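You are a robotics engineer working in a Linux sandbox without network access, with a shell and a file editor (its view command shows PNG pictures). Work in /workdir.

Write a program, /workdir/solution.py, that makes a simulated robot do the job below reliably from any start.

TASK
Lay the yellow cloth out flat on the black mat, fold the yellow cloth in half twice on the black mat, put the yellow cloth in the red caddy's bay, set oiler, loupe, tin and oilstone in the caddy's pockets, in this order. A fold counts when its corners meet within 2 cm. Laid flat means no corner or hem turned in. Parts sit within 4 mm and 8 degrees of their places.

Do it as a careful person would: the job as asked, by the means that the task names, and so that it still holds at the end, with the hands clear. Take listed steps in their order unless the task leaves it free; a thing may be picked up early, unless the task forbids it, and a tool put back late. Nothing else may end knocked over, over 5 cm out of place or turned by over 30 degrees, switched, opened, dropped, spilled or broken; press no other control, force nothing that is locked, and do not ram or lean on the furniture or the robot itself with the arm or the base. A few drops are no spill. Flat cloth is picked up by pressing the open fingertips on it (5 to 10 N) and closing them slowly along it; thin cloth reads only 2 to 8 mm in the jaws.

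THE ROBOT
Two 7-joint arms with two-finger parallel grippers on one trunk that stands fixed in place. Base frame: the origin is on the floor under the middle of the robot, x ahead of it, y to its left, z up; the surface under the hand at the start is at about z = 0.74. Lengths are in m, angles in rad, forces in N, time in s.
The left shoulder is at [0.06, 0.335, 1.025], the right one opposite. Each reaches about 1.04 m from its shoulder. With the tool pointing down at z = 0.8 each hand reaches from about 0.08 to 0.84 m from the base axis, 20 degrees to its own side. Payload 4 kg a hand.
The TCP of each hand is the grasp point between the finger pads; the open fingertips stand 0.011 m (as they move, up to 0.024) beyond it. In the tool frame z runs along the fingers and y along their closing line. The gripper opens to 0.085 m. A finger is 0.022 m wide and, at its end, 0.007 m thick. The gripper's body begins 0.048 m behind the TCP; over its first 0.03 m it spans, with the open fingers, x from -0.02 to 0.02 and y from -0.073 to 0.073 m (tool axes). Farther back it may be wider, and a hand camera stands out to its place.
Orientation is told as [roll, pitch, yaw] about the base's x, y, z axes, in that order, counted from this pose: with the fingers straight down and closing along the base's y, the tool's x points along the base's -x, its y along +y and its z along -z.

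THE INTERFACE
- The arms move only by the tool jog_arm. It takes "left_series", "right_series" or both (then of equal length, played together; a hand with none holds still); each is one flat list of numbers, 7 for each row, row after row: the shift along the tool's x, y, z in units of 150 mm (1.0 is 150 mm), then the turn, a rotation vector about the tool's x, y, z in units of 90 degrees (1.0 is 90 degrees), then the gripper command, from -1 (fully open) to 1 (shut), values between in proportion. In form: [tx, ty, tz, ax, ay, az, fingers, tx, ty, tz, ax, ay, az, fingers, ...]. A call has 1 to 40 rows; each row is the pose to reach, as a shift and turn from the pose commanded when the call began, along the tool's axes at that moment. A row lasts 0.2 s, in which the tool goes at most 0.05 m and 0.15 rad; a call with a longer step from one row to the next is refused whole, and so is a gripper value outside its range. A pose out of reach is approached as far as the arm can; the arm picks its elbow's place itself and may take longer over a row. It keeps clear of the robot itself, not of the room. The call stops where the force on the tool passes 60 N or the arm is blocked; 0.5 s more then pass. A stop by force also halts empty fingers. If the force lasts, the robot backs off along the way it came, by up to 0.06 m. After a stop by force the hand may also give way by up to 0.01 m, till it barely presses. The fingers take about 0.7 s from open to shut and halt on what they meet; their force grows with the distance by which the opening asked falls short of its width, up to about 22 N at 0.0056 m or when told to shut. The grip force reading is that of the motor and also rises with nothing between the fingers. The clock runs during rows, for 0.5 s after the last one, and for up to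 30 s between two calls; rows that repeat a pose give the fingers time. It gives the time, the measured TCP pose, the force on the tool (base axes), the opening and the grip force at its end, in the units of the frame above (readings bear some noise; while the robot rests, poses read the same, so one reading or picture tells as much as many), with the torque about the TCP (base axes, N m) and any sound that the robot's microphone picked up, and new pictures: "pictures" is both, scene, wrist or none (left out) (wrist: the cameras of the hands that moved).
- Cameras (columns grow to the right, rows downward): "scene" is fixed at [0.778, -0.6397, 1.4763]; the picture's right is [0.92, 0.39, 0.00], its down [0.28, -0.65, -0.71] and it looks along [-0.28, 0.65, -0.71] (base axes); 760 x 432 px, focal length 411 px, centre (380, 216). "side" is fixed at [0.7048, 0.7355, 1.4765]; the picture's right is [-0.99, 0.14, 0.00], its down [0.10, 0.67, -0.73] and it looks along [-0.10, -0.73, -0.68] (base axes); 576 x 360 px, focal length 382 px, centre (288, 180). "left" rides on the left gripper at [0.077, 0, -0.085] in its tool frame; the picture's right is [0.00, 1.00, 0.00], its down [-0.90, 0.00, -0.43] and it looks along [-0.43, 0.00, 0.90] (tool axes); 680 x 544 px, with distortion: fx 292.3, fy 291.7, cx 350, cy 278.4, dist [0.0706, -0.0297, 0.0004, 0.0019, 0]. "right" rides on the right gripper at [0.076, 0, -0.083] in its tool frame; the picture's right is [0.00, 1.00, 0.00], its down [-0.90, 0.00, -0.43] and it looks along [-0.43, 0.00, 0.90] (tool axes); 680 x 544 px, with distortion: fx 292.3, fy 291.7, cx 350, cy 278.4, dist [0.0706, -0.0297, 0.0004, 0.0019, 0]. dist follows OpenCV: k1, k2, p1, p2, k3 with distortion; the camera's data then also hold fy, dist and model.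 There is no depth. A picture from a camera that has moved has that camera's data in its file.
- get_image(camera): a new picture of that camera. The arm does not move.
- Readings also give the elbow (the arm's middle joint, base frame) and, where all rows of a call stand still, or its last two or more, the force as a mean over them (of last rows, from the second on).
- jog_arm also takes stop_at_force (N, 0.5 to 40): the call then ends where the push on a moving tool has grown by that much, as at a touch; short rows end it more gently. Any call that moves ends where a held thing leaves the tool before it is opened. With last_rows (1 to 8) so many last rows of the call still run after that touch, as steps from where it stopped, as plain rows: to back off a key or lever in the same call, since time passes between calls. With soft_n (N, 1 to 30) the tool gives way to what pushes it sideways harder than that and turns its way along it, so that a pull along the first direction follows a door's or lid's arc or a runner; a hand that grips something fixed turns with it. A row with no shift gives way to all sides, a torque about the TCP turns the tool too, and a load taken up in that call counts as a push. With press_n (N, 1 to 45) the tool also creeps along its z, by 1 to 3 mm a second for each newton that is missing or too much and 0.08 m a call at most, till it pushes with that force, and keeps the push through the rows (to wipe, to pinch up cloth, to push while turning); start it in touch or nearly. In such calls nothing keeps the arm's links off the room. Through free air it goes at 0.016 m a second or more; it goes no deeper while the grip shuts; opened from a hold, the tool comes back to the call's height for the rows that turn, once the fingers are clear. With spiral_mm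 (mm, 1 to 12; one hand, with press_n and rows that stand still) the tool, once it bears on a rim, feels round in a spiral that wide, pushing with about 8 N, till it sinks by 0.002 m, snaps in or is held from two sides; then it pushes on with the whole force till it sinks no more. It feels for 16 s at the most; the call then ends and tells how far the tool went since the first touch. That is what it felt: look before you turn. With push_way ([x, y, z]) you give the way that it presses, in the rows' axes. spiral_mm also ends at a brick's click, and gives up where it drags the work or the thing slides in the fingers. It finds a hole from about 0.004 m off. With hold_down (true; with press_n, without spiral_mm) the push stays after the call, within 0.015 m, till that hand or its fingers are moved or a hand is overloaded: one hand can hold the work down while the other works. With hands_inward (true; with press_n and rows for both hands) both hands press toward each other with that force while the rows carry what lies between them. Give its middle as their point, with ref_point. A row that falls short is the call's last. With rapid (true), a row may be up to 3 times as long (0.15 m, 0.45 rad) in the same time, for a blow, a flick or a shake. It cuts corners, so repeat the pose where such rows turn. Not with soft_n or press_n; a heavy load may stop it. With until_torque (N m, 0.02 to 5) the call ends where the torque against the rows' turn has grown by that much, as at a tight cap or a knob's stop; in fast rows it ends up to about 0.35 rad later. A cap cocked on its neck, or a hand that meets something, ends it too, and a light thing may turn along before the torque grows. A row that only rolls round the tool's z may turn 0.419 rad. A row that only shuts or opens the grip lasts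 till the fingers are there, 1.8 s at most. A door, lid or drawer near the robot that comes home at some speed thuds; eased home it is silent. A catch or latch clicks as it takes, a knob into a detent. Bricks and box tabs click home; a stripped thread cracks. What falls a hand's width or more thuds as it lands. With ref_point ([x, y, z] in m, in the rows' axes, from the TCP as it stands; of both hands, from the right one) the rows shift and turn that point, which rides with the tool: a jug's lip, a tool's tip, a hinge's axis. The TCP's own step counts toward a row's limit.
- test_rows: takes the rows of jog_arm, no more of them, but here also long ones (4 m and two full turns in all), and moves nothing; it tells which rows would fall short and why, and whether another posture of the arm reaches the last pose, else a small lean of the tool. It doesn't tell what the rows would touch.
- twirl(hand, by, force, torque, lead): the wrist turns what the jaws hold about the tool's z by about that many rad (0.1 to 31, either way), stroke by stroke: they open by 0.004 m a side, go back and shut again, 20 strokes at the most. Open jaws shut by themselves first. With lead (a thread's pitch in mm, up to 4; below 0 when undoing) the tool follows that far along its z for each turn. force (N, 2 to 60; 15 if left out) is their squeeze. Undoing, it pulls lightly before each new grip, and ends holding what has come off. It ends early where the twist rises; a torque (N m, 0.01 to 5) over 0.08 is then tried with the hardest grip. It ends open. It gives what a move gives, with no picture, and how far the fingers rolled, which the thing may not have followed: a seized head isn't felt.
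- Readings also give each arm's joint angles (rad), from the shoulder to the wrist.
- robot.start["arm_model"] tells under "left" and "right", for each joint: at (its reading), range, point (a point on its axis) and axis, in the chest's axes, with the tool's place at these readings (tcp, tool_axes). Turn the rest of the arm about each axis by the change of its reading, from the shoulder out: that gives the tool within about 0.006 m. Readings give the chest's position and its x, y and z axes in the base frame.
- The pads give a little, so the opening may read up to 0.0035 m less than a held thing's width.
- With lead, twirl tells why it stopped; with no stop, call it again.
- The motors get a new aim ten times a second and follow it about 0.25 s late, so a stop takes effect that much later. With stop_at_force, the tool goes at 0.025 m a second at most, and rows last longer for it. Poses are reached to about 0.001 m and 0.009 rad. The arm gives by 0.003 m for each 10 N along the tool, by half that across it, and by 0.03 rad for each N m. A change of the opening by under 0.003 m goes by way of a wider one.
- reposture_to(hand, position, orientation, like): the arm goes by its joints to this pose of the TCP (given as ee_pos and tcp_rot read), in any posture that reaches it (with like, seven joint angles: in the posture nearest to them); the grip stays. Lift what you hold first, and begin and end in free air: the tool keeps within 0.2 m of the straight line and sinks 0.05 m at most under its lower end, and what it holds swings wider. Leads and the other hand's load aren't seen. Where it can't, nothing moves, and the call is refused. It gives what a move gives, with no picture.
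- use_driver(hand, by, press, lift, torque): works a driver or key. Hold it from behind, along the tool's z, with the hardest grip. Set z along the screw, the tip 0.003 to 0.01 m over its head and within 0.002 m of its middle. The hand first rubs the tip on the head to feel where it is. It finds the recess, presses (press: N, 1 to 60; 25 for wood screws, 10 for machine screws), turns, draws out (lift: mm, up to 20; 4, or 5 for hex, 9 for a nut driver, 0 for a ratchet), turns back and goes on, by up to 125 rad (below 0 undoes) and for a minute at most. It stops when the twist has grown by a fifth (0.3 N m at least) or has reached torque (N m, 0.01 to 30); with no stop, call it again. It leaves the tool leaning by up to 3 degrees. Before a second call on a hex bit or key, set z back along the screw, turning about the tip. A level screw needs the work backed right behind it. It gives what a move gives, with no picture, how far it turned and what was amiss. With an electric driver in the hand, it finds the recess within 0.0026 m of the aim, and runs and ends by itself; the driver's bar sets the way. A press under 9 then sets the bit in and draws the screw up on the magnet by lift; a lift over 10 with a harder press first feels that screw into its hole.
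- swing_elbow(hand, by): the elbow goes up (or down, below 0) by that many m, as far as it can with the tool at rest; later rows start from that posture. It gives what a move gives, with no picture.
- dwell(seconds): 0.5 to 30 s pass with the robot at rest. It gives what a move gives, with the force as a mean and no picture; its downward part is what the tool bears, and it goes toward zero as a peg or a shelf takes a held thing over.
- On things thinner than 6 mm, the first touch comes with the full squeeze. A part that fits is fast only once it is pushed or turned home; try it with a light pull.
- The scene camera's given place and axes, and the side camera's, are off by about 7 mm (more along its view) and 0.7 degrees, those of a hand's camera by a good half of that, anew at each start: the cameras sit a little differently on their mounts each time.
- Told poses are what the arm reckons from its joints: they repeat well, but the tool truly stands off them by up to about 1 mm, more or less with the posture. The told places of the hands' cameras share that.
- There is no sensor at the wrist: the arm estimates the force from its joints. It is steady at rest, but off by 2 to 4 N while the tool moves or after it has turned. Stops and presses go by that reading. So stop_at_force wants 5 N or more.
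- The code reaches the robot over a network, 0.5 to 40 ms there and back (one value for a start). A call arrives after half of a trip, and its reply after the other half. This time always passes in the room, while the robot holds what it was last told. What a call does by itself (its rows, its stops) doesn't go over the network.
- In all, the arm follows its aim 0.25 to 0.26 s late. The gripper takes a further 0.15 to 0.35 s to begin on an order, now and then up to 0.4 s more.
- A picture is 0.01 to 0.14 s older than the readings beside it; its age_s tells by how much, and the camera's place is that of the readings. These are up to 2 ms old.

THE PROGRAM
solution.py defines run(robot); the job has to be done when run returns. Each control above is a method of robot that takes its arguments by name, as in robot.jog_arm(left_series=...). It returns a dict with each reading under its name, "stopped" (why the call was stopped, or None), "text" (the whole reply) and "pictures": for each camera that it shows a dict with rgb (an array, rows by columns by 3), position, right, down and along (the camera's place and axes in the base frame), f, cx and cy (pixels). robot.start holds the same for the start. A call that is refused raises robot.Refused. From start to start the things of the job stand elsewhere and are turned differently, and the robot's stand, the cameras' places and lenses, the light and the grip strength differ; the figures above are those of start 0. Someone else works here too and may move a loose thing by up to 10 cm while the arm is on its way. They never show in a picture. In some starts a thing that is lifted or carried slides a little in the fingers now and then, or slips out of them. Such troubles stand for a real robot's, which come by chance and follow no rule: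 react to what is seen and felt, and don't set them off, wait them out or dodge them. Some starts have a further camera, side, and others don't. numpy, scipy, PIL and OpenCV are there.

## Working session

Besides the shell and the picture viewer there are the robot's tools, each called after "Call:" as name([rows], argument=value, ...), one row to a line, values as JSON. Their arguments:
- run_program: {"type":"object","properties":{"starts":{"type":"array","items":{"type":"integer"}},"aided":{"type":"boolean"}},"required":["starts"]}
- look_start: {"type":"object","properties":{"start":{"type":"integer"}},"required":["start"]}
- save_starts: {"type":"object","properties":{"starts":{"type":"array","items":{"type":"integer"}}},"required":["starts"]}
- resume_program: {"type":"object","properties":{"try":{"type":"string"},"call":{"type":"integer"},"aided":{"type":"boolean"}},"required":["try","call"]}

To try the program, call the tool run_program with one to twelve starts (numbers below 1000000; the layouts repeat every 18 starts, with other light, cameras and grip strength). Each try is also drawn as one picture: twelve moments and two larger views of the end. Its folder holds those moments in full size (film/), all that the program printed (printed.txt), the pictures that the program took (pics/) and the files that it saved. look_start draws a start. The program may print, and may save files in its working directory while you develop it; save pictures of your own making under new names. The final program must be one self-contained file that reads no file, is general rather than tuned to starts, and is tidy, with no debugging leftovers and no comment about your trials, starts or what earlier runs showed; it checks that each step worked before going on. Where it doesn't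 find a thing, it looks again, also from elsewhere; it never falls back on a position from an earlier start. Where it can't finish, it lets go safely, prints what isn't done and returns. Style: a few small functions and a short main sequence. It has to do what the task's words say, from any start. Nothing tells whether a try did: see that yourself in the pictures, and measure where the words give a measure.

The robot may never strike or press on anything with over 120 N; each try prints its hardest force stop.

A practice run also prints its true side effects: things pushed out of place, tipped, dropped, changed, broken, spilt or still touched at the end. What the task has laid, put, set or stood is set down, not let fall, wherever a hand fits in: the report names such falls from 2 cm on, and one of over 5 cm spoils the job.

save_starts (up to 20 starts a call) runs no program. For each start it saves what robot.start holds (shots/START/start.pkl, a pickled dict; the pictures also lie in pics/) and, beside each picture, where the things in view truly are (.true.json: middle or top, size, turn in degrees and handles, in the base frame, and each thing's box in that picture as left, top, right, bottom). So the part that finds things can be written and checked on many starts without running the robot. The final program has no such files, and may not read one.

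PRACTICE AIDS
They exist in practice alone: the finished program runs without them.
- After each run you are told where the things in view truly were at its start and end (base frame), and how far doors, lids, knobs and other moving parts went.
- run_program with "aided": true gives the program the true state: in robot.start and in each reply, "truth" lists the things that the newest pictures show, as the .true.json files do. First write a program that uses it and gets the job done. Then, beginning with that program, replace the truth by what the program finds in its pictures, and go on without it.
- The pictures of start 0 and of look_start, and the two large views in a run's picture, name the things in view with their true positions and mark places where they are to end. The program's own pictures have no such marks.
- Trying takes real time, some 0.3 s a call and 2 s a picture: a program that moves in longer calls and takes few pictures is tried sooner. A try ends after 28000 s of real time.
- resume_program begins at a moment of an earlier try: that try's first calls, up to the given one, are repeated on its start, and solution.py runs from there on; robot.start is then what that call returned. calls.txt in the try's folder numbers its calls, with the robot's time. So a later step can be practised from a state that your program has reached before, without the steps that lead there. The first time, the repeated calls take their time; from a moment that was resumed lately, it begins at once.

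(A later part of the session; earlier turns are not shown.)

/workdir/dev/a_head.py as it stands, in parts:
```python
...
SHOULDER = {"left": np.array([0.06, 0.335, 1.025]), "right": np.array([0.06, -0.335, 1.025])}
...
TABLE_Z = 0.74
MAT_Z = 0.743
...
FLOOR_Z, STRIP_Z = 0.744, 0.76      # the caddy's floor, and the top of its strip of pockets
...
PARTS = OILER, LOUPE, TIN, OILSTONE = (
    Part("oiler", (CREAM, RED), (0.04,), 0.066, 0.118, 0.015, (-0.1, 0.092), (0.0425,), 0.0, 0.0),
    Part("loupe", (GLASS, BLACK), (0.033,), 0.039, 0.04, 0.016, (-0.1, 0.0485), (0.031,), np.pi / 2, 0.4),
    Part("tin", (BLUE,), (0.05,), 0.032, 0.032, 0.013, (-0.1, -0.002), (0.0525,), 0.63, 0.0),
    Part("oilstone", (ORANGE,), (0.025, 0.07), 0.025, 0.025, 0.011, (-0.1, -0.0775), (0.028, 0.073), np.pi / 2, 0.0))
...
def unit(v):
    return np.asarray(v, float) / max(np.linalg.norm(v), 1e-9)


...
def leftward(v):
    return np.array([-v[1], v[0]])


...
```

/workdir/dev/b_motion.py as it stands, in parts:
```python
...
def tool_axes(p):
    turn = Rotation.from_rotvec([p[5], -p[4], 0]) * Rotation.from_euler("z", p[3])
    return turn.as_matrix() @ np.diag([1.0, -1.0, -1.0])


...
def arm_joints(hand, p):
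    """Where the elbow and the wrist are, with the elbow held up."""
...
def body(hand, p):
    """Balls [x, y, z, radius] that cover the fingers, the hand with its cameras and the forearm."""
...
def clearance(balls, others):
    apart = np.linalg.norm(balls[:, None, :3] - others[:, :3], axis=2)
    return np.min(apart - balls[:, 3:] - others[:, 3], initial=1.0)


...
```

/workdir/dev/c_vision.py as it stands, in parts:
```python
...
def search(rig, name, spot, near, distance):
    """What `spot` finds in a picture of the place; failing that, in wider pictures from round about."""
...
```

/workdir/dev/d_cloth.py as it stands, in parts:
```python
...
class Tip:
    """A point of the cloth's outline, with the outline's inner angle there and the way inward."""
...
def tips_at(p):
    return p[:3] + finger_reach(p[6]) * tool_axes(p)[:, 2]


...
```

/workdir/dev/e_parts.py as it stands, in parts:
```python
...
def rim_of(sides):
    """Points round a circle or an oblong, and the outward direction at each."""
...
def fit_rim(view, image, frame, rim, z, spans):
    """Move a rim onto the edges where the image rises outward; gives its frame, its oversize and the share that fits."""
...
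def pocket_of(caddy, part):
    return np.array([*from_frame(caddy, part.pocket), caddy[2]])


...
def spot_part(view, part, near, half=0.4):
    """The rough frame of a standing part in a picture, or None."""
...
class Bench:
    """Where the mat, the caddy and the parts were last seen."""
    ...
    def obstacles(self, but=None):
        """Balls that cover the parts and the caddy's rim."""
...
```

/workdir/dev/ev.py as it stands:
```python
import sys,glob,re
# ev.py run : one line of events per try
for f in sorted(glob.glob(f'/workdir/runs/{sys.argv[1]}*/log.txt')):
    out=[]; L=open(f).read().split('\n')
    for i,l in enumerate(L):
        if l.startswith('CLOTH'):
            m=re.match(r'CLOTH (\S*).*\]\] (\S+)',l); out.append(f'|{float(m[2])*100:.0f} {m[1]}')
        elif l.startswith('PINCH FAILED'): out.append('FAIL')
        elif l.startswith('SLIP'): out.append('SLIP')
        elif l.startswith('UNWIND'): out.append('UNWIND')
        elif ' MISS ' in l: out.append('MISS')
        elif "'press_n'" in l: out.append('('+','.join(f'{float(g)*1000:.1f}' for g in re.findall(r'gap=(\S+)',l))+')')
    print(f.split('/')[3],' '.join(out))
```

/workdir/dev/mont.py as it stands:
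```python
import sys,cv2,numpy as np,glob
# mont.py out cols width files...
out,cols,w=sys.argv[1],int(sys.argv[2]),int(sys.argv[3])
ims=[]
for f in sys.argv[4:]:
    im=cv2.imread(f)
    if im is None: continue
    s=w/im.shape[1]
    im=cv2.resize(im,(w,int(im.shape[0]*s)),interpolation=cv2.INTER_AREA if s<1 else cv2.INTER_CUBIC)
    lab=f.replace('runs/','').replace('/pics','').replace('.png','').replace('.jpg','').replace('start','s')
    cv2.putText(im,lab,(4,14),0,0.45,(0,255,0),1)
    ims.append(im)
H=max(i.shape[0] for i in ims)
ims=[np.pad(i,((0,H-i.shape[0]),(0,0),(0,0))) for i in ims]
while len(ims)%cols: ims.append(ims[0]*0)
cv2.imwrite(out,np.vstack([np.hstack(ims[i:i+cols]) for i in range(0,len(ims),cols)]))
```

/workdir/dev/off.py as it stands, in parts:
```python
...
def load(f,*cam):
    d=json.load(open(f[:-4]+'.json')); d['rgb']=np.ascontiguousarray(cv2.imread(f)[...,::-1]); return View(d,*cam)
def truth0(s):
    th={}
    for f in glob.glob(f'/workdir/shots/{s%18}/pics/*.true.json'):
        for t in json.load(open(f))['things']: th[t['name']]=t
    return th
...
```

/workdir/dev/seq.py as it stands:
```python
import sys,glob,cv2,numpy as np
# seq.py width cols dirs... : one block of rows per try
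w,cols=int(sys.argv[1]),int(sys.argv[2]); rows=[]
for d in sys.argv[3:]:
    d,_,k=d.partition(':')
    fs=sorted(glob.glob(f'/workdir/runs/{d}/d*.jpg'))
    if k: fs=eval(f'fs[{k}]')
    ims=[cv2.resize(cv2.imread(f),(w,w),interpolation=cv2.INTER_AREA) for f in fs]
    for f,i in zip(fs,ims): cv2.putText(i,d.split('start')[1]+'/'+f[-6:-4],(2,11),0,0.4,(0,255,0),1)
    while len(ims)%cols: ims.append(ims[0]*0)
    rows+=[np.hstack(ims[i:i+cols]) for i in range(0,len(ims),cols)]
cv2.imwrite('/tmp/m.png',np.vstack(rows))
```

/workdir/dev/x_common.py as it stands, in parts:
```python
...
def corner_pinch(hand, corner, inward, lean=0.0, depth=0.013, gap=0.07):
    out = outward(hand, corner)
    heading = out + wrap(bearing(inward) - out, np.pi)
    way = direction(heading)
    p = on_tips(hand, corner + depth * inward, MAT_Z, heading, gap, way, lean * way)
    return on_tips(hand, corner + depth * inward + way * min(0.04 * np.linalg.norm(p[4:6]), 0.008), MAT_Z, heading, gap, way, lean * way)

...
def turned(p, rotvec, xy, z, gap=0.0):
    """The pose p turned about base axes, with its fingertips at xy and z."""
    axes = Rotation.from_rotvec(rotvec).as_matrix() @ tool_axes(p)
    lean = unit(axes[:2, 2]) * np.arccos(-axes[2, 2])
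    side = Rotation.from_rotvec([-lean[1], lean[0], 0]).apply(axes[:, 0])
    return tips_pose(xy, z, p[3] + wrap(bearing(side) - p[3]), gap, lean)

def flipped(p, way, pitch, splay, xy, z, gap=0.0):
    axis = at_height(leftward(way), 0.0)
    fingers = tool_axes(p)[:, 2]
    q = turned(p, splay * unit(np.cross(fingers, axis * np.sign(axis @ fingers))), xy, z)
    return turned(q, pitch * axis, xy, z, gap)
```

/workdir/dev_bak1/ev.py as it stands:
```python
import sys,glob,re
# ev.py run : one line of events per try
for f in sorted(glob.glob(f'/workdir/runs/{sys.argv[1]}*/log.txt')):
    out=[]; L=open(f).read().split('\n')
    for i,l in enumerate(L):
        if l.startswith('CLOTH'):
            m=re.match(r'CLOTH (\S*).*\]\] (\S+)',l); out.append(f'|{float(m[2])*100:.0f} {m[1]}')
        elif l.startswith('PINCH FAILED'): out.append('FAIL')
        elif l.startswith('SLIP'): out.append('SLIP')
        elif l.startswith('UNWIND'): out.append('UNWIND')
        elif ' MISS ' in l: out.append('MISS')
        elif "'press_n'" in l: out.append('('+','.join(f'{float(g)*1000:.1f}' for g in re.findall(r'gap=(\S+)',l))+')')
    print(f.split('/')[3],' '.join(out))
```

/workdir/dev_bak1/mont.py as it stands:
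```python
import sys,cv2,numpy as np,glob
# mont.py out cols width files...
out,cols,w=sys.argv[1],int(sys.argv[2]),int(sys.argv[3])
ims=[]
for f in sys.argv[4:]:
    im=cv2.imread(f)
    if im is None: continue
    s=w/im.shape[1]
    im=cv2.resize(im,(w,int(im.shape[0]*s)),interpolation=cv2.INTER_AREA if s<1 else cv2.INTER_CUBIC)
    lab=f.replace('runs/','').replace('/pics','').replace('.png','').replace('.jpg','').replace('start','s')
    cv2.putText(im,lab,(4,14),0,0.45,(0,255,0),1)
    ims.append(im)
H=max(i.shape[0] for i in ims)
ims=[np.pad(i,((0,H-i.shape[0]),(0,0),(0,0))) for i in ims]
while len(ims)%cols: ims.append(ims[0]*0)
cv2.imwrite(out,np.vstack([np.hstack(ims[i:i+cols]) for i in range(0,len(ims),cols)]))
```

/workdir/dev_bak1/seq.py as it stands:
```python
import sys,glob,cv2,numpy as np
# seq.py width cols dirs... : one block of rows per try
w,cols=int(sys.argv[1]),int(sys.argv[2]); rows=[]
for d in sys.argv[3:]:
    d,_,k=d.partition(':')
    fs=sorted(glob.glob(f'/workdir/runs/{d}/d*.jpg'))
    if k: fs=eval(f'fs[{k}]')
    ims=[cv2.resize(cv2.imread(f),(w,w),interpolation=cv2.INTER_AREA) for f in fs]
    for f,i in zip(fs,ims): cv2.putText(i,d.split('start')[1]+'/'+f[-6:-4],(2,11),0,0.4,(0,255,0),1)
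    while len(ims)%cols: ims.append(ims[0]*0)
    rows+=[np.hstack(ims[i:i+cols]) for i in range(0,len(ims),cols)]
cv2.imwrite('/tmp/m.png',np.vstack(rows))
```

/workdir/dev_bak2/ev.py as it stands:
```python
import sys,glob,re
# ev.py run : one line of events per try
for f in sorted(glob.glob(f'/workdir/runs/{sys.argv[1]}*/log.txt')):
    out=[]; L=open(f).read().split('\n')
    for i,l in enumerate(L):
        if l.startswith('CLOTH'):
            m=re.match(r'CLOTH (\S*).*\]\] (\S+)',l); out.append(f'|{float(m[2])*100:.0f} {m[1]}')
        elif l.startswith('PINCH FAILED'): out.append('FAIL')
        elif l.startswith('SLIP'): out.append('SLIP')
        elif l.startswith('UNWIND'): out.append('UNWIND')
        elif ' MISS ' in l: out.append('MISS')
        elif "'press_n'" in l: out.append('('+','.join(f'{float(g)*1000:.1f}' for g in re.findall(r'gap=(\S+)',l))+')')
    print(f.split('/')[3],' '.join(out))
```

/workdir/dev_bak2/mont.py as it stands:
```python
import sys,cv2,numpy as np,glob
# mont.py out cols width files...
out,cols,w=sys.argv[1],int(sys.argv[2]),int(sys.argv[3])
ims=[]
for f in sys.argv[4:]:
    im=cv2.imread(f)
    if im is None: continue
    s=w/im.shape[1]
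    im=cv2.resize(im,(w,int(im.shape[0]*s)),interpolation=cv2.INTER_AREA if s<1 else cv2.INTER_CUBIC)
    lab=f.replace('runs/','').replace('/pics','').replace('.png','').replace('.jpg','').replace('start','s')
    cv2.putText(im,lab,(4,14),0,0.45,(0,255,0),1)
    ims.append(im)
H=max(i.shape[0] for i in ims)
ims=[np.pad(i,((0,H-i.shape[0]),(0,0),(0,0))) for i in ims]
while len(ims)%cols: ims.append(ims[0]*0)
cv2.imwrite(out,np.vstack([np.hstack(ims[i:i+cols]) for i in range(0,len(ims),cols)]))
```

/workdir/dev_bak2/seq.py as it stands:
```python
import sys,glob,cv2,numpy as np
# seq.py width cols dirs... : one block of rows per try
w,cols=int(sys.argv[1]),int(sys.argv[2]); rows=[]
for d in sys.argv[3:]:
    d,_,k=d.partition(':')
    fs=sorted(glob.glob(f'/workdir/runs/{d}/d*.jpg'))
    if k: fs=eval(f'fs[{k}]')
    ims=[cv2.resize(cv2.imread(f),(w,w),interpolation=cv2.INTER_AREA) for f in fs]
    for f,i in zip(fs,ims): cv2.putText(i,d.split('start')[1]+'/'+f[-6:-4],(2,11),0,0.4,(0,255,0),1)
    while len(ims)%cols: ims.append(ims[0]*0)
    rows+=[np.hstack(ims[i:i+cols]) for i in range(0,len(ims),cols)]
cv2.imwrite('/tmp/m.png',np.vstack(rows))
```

View /tmp/m.png

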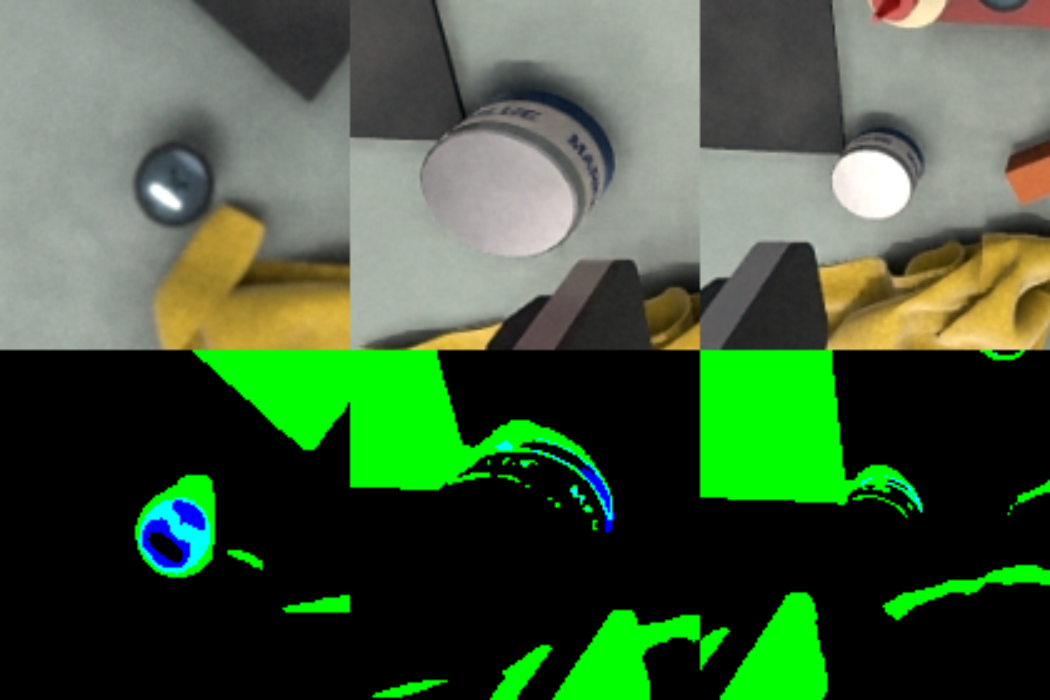

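```bash
cd /workdir; cat >> dev/off.py <<'E'
def st(run):
    L=open(f'/workdir/runs/{run}/log.txt').read(); return eval(re.search(r'^STATE (.*)$',L,re.M)[1])
def vw(run,f):
    f=glob.glob(f'/workdir/runs/{run}/pics/{f}*.png')[0] if '/' not in f else f
    h=f.split('_')[-1][:-4]
    return load(f,*[np.array(x) for x in st(run)['cameras'].get(h,())])
def dbg_part(*a): pass
E
cat > /tmp/t.py <<'E'
exec(open('/workdir/dev/off.py').read())
for d in sorted(glob.glob('runs/048*')):
    run=d[5:]; t=np.array(truth0(int(run.split('start')[1])).get('black loupe',{'centre':[0,0,0]})['centre']); out=[]
    pk=pocket_of(np.array(st(run)['caddy']),LOUPE)
    for f in sorted(glob.glob(d+'/pics/*_right.png'))[7:16]:
        e=np.array(json.load(open(f[:-4]+'.json'))['position'])
        for tgt,foot in ((t,TABLE_Z),(pk,FLOOR_Z)):
            if np.linalg.norm(e[:2]-tgt[:2])<0.015 and e[2]<1.02:
                v=vw(run,f); fr=spot_part(v,LOUPE,tgt,0.06)
                if fr is None: continue
                fr,o,s=fit_rim(v,np.log(v.rgb.max(2)+20),fr,rim_of(LOUPE.sides),foot+LOUPE.level,(0.006,0.004,0.003))
                out.append(f"{'T' if foot==TABLE_Z else 'P'} {np.round((fr[:2]-tgt[:2])*1000,1)} o={o*1000:.1f} s={s:.2f}")
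    print(run,*out[:4],sep=' | ')
E
python3 /tmp/t.py; grep -E "^mount" runs/048_start19/log.txt; grep -E "MISS|UNWIND" runs/048_start35/log.txt | head -4 | cut -c1-420
```

```text
048_start19 | T [-3.5 -2.2] o=-0.1 s=1.00 | T [-3.6 -2.1] o=-0.1 s=0.98
048_start21 | T [-0.  -0.1] o=-0.0 s=1.00 | P [  6. -44.] o=-16.5 s=0.96 | P [-1.3  0.3] o=-0.1 s=1.00
048_start23 | T [ 0.2 -0. ] o=-0.0 s=0.94 | P [ -4.  -39.4] o=0.3 s=0.54 | P [-0.2  1.4] o=-0.2 s=0.96
048_start25 | T [0.7 0.7] o=-0.2 s=1.00 | T [1.  0.5] o=-0.2 s=1.00
048_start27 | T [-0.   0.2] o=-0.2 s=1.00 | P [  2. -44.] o=-16.5 s=0.98 | P [-0.6 -0.1] o=-0.3 s=1.00
048_start28 | T [0.1 1.2] o=0.0 s=1.00 | P [  8. -44.] o=-16.5 s=0.98 | P [-1.   0.7] o=-0.0 s=1.00
048_start29 | T [ 0.6 -0.5] o=-0.1 s=1.00 | P [  4. -44.] o=-16.5 s=1.00 | P [-1.2  0.2] o=-0.1 s=1.00
048_start30
048_start31
048_start32 | T [-0.7 -0.3] o=0.0 s=1.00 | P [  4. -44.] o=-16.5 s=0.98 | P [-0.9  0.4] o=-0.1 s=1.00
048_start34 | T [-0.2  0.9] o=-0.2 s=1.00 | P [  6. -42.] o=-16.5 s=0.96 | P [-0.7  1.5] o=-0.1 s=1.00
048_start35
mount [-0.0051, 0.0058, -0.0052, -0.0076, 0.0038, -0.0013, 0.6691, 0.0957, 0.0033] 496 0.19
mount [0.0037, 0.0028, 0.0033, -0.0016, -0.0, 0.0129, 0.6671, 0.0935, -0.0015] 456 0.25
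  #43 t=71.8 real=135  | r [0.292, -0.209, 0.921, 0.499, 0.329, 0.177] gap=0.0476 F=[-0.2, 0.8, 1.5] MISS 0.065 q=[-0.679, -0.25, -0.88, 2.529, -0.651, 0.49, 0.817]
  #45 t=73.2 real=139  | r [0.298, -0.206, 0.914, 0.5, 0.328, 0.179] gap=0.0476 F=[-1.6, -0.4, 0.0] MISS 0.092 q=[-1.084, -0.384, -1.105, 2.529, -0.929, 0.642, 1.176]
  #47 t=75.2 real=142  | r [0.301, -0.204, 0.908, 0.499, 0.32, 0.176] gap=0.0316 F=[0.3, -0.4, 0.4] MISS 0.125 q=[-1.082, -0.305, -1.19, 2.529, -0.881, 0.541, 1.087]
  #48 t=76.4 real=144  | r [0.302, -0.204, 0.905, 0.499, 0.32, 0.176] gap=0.0 F=[0.6, -0.4, 1.0] MISS 0.357 q=[-1.072, -0.253, -1.232, 2.532, -0.841, 0.476, 1.026]
```

```bash
cd /workdir; python3 dev/ev.py 010 | cut -c1-330; python3 dev/seq.py 200 7 010_start0 010_start1 010_start5 010_start6
```

```text
010_start0 |28 one (2.4) |43 far (6.5,6.5) MISS |35 hem (29.5,31.2) FAIL |35 hem (5.3,4.3) MISS |75 hem (2.9,5.5) MISS |85 drag |91 drag |98 drag |97 fold1 (10.8,10.8) MISS |50 fold2 (31.7) FAIL |45 stow (3.6) MISS |34 end
010_start1 |25 one (2.3) MISS |54 far (3.9,3.5) MISS |64 hem (2.3,2.0) MISS |81 hem (0.0,4.7) FAIL MISS |80 hem (2.3,2.3) MISS |72 hem (2.3,2.3) |81 hem (4.7,1.6) MISS |77 hem (5.1,5.5) MISS |85 hem (6.2,2.3) MISS |84 drag |89 drag |100 fold1 (4.7,4.3) MISS |46 fold2 (3.5) MISS |24 stow (3.9) MISS |27 end
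010_start12 |22 one (4.1) |22 one (2.9) MISS |33 far (2.4,5.5) MISS |38 hem (2.9,1.9) MISS |69 hem (4.1,3.6) MISS |69 far (4.3,2.9) MISS |39 far (1.7,1.9) MISS |48 one (5.3) MISS |32 far (6.0,4.1) MISS |31 far (4.3,0.0) FAIL MISS |33 hem (2.9,1.7) MISS FAIL |34 hem (4.1,6.7) MISS MISS MISS |31 far (3.6,1.9) MISS |27 one (3.1)
010_start2 |23 one (7.2) |24 one (2.0) MISS
010_start3 |25 one (8.8) |42 far (3.2,8.0) MISS |50 hem (7.6,0.0) FAIL MISS |49 far (3.2,6.8) MISS FAIL |45 hem (3.6,3.2) MISS MISS |38 hem (2.4,8.0) MISS |50 one (2.8) MISS |31 far (7.6,6.8) MISS |40 one (2.8) MISS
010_start4 |20 one (2.8) |29 far (1.6,5.2) MISS MISS MISS |40 far (8.0,3.2) MISS |28 far (8.0,5.6) MISS |23 one (4.8) MISS |38 far (4.4,4.8) MISS |33 far (8.4,7.6) MISS |61 far (2.4,3.2) MISS |43 far (7.2,2.4) MISS |36 one (2.4) MISS
010_start5 |24 one (5.9) MISS |27 far (8.0,2.8) MISS |31 far (1.8,1.8) MISS |49 hem (4.6,2.8) MISS |40 one (3.8) MISS |37 far (1.8,2.8) MISS |40 hem (3.5,3.5) MISS |71 hem (3.5,2.8) MISS |68 far (2.4,7.7) MISS |51 hem (2.4,4.9) MISS |77 hem (2.8,8.8) MISS |70 hem (4.9,8.4) MISS |73 hem (18.5,18.9) FAIL |74 hem (3.5,4.9) MISS
010_start6 |23 one (2.1) |30 far (5.6,2.1) MISS MISS MISS |33 far (4.6,8.0) MISS |40 hem (5.9,2.1) MISS |43 one (2.4) MISS |34 far (1.8,2.1) MISS |44 far (2.4,3.2) MISS |40 far (3.2,7.7) MISS |37 one (7.3) MISS |32 far (13.3,8.4) |33 hem (22.7,22.7) FAIL |33 hem (3.5,3.8) MISS |70 hem (8.4,4.6) MISS FAIL |70 hem (8.4,5.3) MISS
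010_start8 |28 one (2.9) MISS |34 far (2.9,2.3) MISS |46 hem (2.0,2.3) MISS |79 hem (2.9,6.8) MISS |84 hem (2.0,2.3) MISS |85 hem (2.9,2.0) MISS |84 hem (2.0,2.9) MISS |85 hem (2.9,6.8) MISS FAIL |82 hem (34.5,33.5) FAIL |82 hem (7.2,2.3) MISS |76 hem (2.9,6.8) MISS |86 drag |94 drag |95 drag
010_start9 |24 one (2.0) |44 far (3.1,3.1) MISS |30 hem (0.0,3.5) FAIL MISS |30 hem (2.3,2.7) MISS |62 far (2.3,3.1) MISS |39 hem (22.2,21.5) FAIL |40 hem (2.7,2.3) MISS |72 hem (2.0,3.9) MISS |66 hem (2.0,4.3) MISS |64 hem (3.5,9.0) MISS |69 hem (5.5,2.3) MISS |73 hem (4.3,5.1) MISS |69 hem (3.5,4.7) MISS |65 hem (2.3,2.3) MISS
```

View /tmp/m.png

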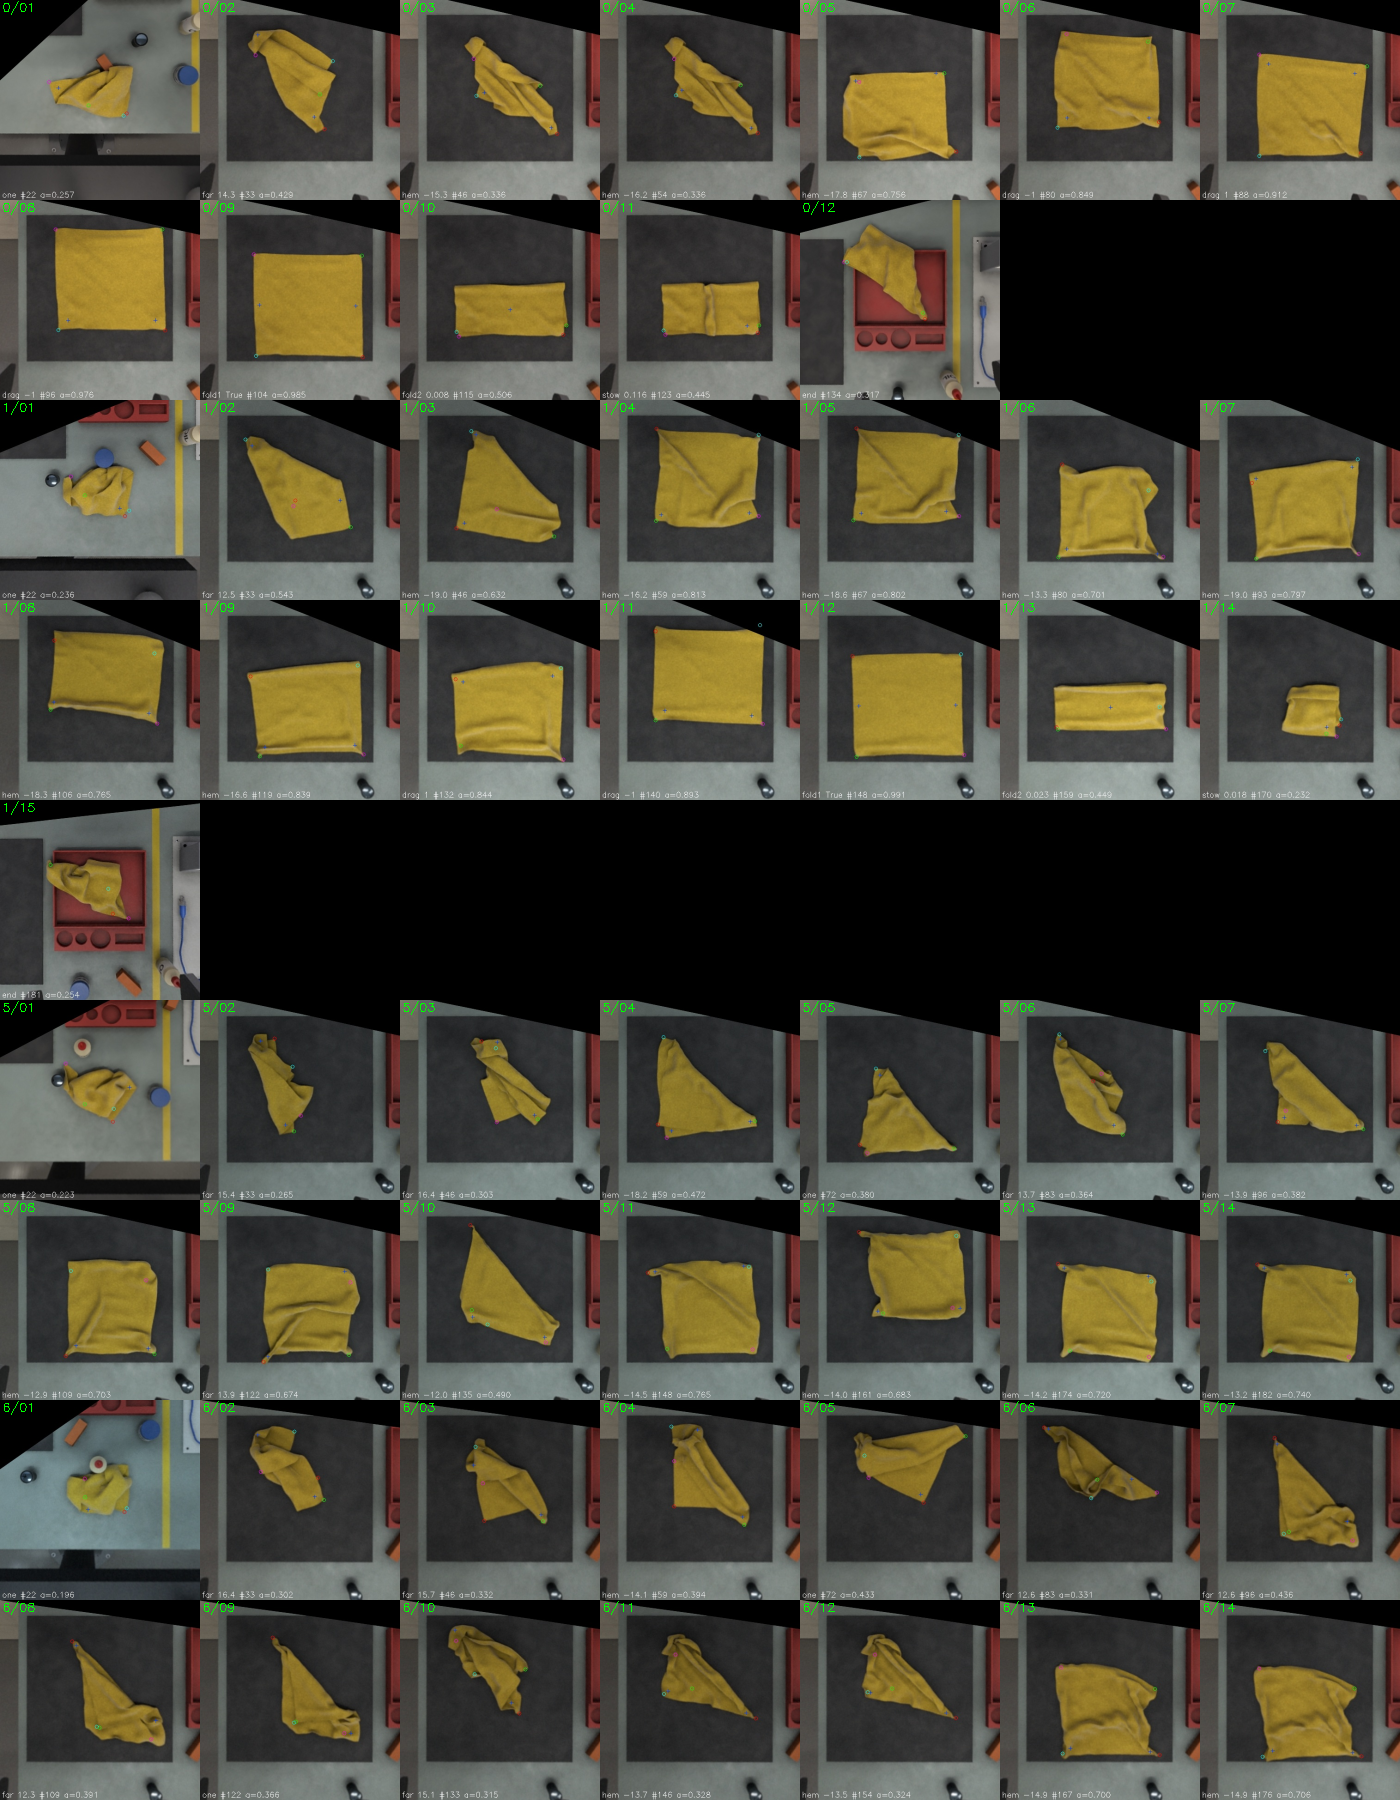

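```bash
cd /workdir; cat > /tmp/t.py <<'E'
exec(open('/workdir/dev/off.py').read())
X=[];Y=[];vis=[]
for f in sorted(glob.glob('runs/0[01]*/d*.pkl')):
    d=pickle.load(open(f,'rb'))
    if d['outline'] is None or not d['truth'] or d['truth']['lies_open']>0.65 or not d['tag'].startswith(('one','far','hem')): continue
    o=d['outline']; c=np.array(d['truth']['own_corners'])[:,:2]
    a=np.array([[Tip(o,i,arm).angle for arm in (2,4,7,14,25)] for i in range(len(o))])
    least=ndimage.minimum_filter1d(a[:,2],13,mode='wrap'); n=0
    for i in np.where((a[:,2]==least)&(a[:,2]<2.6))[0]:
        y=np.linalg.norm(c-o[i],axis=1).min()<0.012; n+=y
        X.append(ndimage.minimum_filter1d(a,3,axis=0,mode='wrap')[i]);Y.append(y)
    vis.append(n)
X=np.array(X);Y=np.array(Y);print(len(vis),np.bincount(vis),len(Y),Y.mean())
for k in range(5): print(k,np.percentile(X[Y,k],[10,25,50,75,90]).round(2),np.percentile(X[~Y,k],[10,25,50,75,90]).round(2))
for lo in np.arange(1.0,2.8,0.15):
    m=(X[:,1]>=lo)&(X[:,1]<lo+.15); print(round(lo,2),m.sum(),Y[m].mean().round(2) if m.any() else '')
E
python3 /tmp/t.py; python3 dev/seq.py 200 7 010_start8 010_start9 010_start3:0:7 010_start4:0:7 010_start12:0:7
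```

```text
112 [ 6 19 46 32  8  1] 721 0.33841886269070737
0 [1.89 2.16 2.37 2.49 2.59] [2.23 2.41 2.57 2.72 2.83]
1 [1.38 1.79 2.05 2.2  2.28] [1.95 2.12 2.34 2.55 2.66]
2 [1.09 1.47 1.84 2.01 2.16] [1.79 1.96 2.21 2.44 2.54]
3 [0.81 1.22 1.7  1.91 2.27] [1.63 1.9  2.21 2.52 2.74]
4 [0.77 1.1  1.64 1.95 2.5 ] [1.38 1.75 2.15 2.53 2.92]
1.0 9 0.67
1.15 8 0.75
1.3 13 1.0
1.45 20 0.65
1.6 20 0.7
1.75 32 0.53
1.9 94 0.49
2.05 132 0.48
2.2 133 0.35
2.35 100 0.08
2.5 90 0.02
2.65 50 0.02
```

View /tmp/m.png

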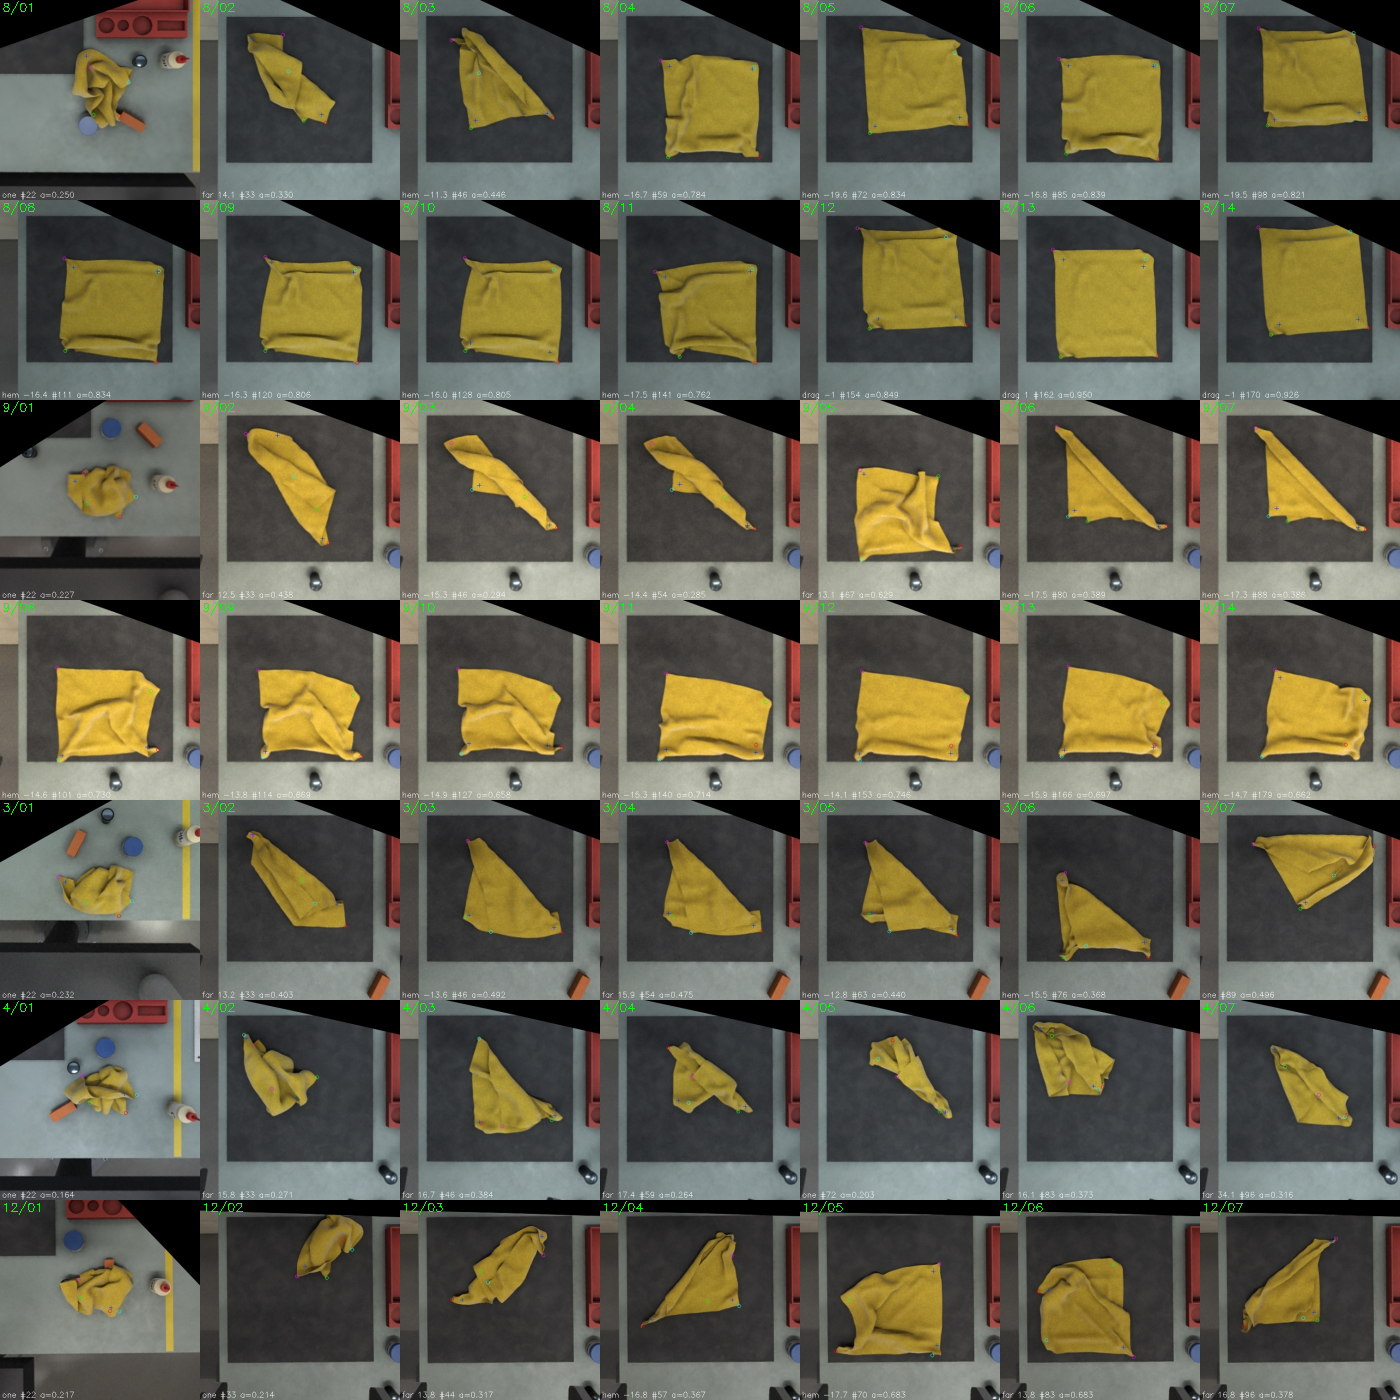

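```bash
cd /workdir; R=runs/046_start1; grep -E "^HELD" $R/log.txt | cut -c1-220; python3 dev/mont.py /tmp/m.png 5 300 $(ls $R/c[0-9]*.jpg); grep -E "^STEPS|^O=|^D3|^PATH3|^INK|^SHORT" runs/047_start1/solution.py;  grep -E "^HELD" runs/047_start1/log.txt | cut -c1-220
```

```text
HELD corners [[493.0, 5.0], [792.0, 0.0], [793.0, 123.0], [500.0, 126.0]] [[507.0, 116.0, 767.0], [505.0, 22.0, 766.0]] [0.0027, 0.002]
HELD far [[718.0, 119.0], [691.0, -0.0]]
HELD w -0.006 T [2.9, 1.5, -0.5, -1.0] tip [669, 62, 50] [[21, -69, 1], [23, -58, 8], [-18, -43, 60], [-14, -49, 62]] xy spread 46
HELD end open 0.26 top 0.773 tip [0, 0, -743] [[690, -11, 1], [692, 2, 4], [683, -9, 20], [690, -15, 16]] xy spread 17
HELD corner [ 0.69056678 -0.01468532] [ 0.683 -0.003  0.76  -0.975  0.    -0.     0.07 ]
HELD pinched 0.0027 tip [682, -2, 15] [[2, -2, 16], [-1, 2, 23], [-2, 3, 55], [2, -2, 47]] xy spread 6
HELD (-0.06, 0.11, 0.07, 0, 0) tip [673, -150, 71] [[1, -2, 72], [-2, 3, 79], [-3, 3, 111], [1, -2, 103]] xy spread 6
HELD (-0.04, 0.0, 0.06, 0, 0) tip [692, -260, 61] [[2, -2, 62], [-1, 3, 69], [-2, 4, 101], [2, -2, 93]] xy spread 7
HELD (0.06, -0.075, 0.008, 0, 0) tip [792, -335, 8] [[1, -2, 9], [-2, 3, 16], [-5, 4, 48], [-1, -2, 40]] xy spread 8
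HELD (0.06, -0.075, 0.008, 0, 0.036) tip [0, 0, -743] [[794, -330, 8], [793, -328, 16], [788, -335, 49], [788, -335, 46]] xy spread 8
HELD end open 0.24 top 0.789 tip [0, 0, -743] [[794, -330, 8], [793, -328, 16], [793, -333, 46], [794, -341, 39]] xy spread 13
STEPS=['first','second','third']; BIAS1=-0.002
D3=0.014; GAP3=0.07
PATH3=[[(-0.03,0.19,0.06,0,0),(-0.06,0.11,0.07,0,0)],[(-0.04,0.0,0.06,0,0)],[(0.03,-0.065,0.035,0,0),(0.06,-0.075,0.008,0,0)],[(0.06,-0.075,0.008,0,g) for g in (0.012,0.022,0.036)]]
O=0.003; BACK=0.004; SHORTK=0.04; INK=0.008; HK=0.04
O=0.0; SHORTK=0.031; INK=0.026; SHORT=0.035
STEPS=['second','third']
```

View /tmp/m.png

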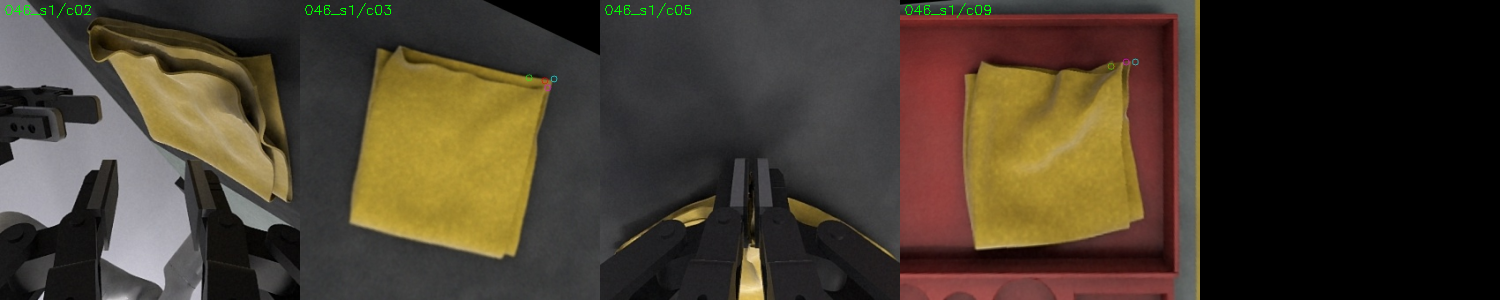

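```bash
cd /workdir; cat > /tmp/t.py <<'E'
exec(open('/workdir/dev/off.py').read())
exec(open('/workdir/dev/x_common.py').read())
NM={"oiler": "small oiler", "loupe": "black loupe", "tin": "marking blue tin", "oilstone": "orange oilstone"}
def bench_of(s):
    t=truth0(s); b=Bench.__new__(Bench); b.mat=np.r_[t['black mat']['top'][:2],0]; b.caddy=b.mat+[0.03,-0.355,0]
    b.parts={p:np.r_[t[NM[p.name]]['centre'][:2],np.radians(t[NM[p.name]].get('turn',0))] for p in PARTS if NM[p.name] in t}
    return b
way=np.array([1.,0]); across=leftward(way)
for s in range(18):
    b=bench_of(s); mat=b.mat; ob=b.obstacles()
    y=mat[1]+np.clip(-mat[1],-0.05,0.1)+0.018; x=mat[0]-0.175
    c0=np.array([x,y-0.061]); c3=np.array([x,y+0.061])
    P={"left": corner_pinch("left", c3, unit(way - across), 0.7, .003, .06), "right": corner_pinch("right", c0, unit(way + across), 0.7, .009, .06)}
    out=[f"{h[0]} lean {np.linalg.norm(p[4:6]):.2f} clr {clearance(body(h,p),ob):.3f} span {np.linalg.norm(arm_joints(h,p)[1]-SHOULDER[h]):.3f}" for h,p in P.items()]
    for h,p in P.items():
        xy=np.array([mat[0]+0.0,tips_at(p)[1]])
        q=flipped(p,way,1.05,0.5,xy,MAT_Z+.04); ax=tool_axes(q)[:,2]; q=turned(q,ax*np.sign(ax[1])*.8,xy,MAT_Z+.04)
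        e,w=arm_joints(h,q)
        out.append(f"end span {np.linalg.norm(w-SHOULDER[h]):.3f} bend {unit(w-e)@tool_axes(q)[:,2]:.2f} clr {clearance(body(h,q),ob):.3f}")
    print(s,mat[:2],*out,sep=' | ')
print(q, tool_axes(q), body(h,q)[:,2:].round(3).tolist())
E
python3 /tmp/t.py
```

```text
0 | [0.72  0.195] | l lean 0.70 clr 0.233 span 0.345 | r lean 0.70 clr 0.043 span 0.459 | end span 0.772 bend -0.40 clr 0.247 | end span 0.775 bend -0.04 clr 0.031
1 | [0.67  0.095] | l lean 0.70 clr 0.147 span 0.302 | r lean 0.70 clr -0.026 span 0.358 | end span 0.708 bend -0.12 clr 0.247 | end span 0.709 bend 0.02 clr 0.031
2 | [0.67  0.145] | l lean 0.70 clr 0.189 span 0.294 | r lean 0.70 clr -0.001 span 0.388 | end span 0.714 bend -0.19 clr 0.247 | end span 0.716 bend 0.05 clr 0.031
3 | [0.72  0.095] | l lean 0.70 clr 0.171 span 0.350 | r lean 0.70 clr -0.006 span 0.401 | end span 0.758 bend -0.29 clr 0.247 | end span 0.759 bend -0.15 clr 0.031
4 | [0.72  0.195] | l lean 0.70 clr 0.189 span 0.345 | r lean 0.70 clr 0.019 span 0.459 | end span 0.772 bend -0.40 clr 0.247 | end span 0.775 bend -0.04 clr 0.031
5 | [0.72  0.195] | l lean 0.70 clr 0.193 span 0.345 | r lean 0.70 clr 0.004 span 0.459 | end span 0.772 bend -0.40 clr 0.247 | end span 0.775 bend -0.04 clr 0.031
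6 | [0.72  0.245] | l lean 0.70 clr 0.123 span 0.353 | r lean 0.70 clr -0.009 span 0.493 | end span 0.784 bend -0.44 clr 0.247 | end span 0.787 bend 0.01 clr 0.031
7 | [0.67  0.145] | l lean 0.70 clr 0.094 span 0.294 | r lean 0.70 clr 0.014 span 0.388 | end span 0.714 bend -0.19 clr 0.247 | end span 0.716 bend 0.05 clr 0.031
8 | [0.67  0.045] | l lean 0.70 clr 0.210 span 0.315 | r lean 0.70 clr 0.038 span 0.335 | end span 0.706 bend -0.06 clr 0.252 | end span 0.706 bend -0.02 clr 0.035
9 | [0.72  0.095] | l lean 0.70 clr 0.020 span 0.350 | r lean 0.70 clr 0.006 span 0.401 | end span 0.758 bend -0.29 clr 0.224 | end span 0.759 bend -0.15 clr 0.031
10 | [0.72  0.045] | l lean 0.70 clr 0.159 span 0.362 | r lean 0.70 clr -0.016 span 0.380 | end span 0.756 bend -0.25 clr 0.252 | end span 0.756 bend -0.20 clr 0.035
11 | [0.72  0.195] | l lean 0.70 clr 0.235 span 0.345 | r lean 0.70 clr 0.070 span 0.459 | end span 0.772 bend -0.40 clr 0.247 | end span 0.775 bend -0.04 clr 0.031
12 | [ 0.67  -0.355] | l lean 0.70 clr 0.366 span 0.471 | r lean 0.70 clr 0.170 span 0.315 | end span 0.746 bend 0.05 clr 0.396 | end span 0.742 bend -0.47 clr 0.117
13 | [0.67  0.145] | l lean 0.70 clr 0.154 span 0.294 | r lean 0.70 clr 0.012 span 0.388 | end span 0.714 bend -0.19 clr 0.247 | end span 0.716 bend 0.05 clr 0.031
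14 | [0.72  0.095] | l lean 0.70 clr 0.276 span 0.350 | r lean 0.70 clr 0.102 span 0.401 | end span 0.758 bend -0.29 clr 0.247 | end span 0.759 bend -0.15 clr 0.031
15 | [0.67  0.195] | l lean 0.70 clr 0.173 span 0.295 | r lean 0.70 clr -0.005 span 0.422 | end span 0.723 bend -0.29 clr 0.247 | end span 0.726 bend 0.06 clr 0.031
16 | [0.72  0.195] | l lean 0.70 clr 0.212 span 0.345 | r lean 0.70 clr 0.021 span 0.459 | end span 0.772 bend -0.40 clr 0.247 | end span 0.775 bend -0.04 clr 0.031
17 | [0.72  0.145] | l lean 0.70 clr 0.248 span 0.344 | r lean 0.70 clr 0.062 span 0.428 | end span 0.763 bend -0.35 clr 0.247 | end span 0.765 bend -0.10 clr 0.031
[ 0.72690399  0.04335681  0.80624478 -0.42264128 -0.33533035  1.00366174
  0.        ] [[ 0.80252452 -0.52885759 -0.27615944]
 [-0.08247859 -0.55677266  0.82656003]
 [-0.59089058 -0.64055746 -0.49044314]] [[0.855, 0.045], [0.86, 0.045], [0.89, 0.048], [0.924, 0.05], [0.804, 0.013], [0.826, 0.02], [0.862, 0.028], [0.895, 0.03], [0.799, 0.013], [0.811, 0.02], [0.814, 0.028], [0.81, 0.03], [0.988, 0.055], [0.982, 0.055], [0.976, 0.055], [0.97, 0.055], [0.964, 0.055], [0.958, 0.055]]
```

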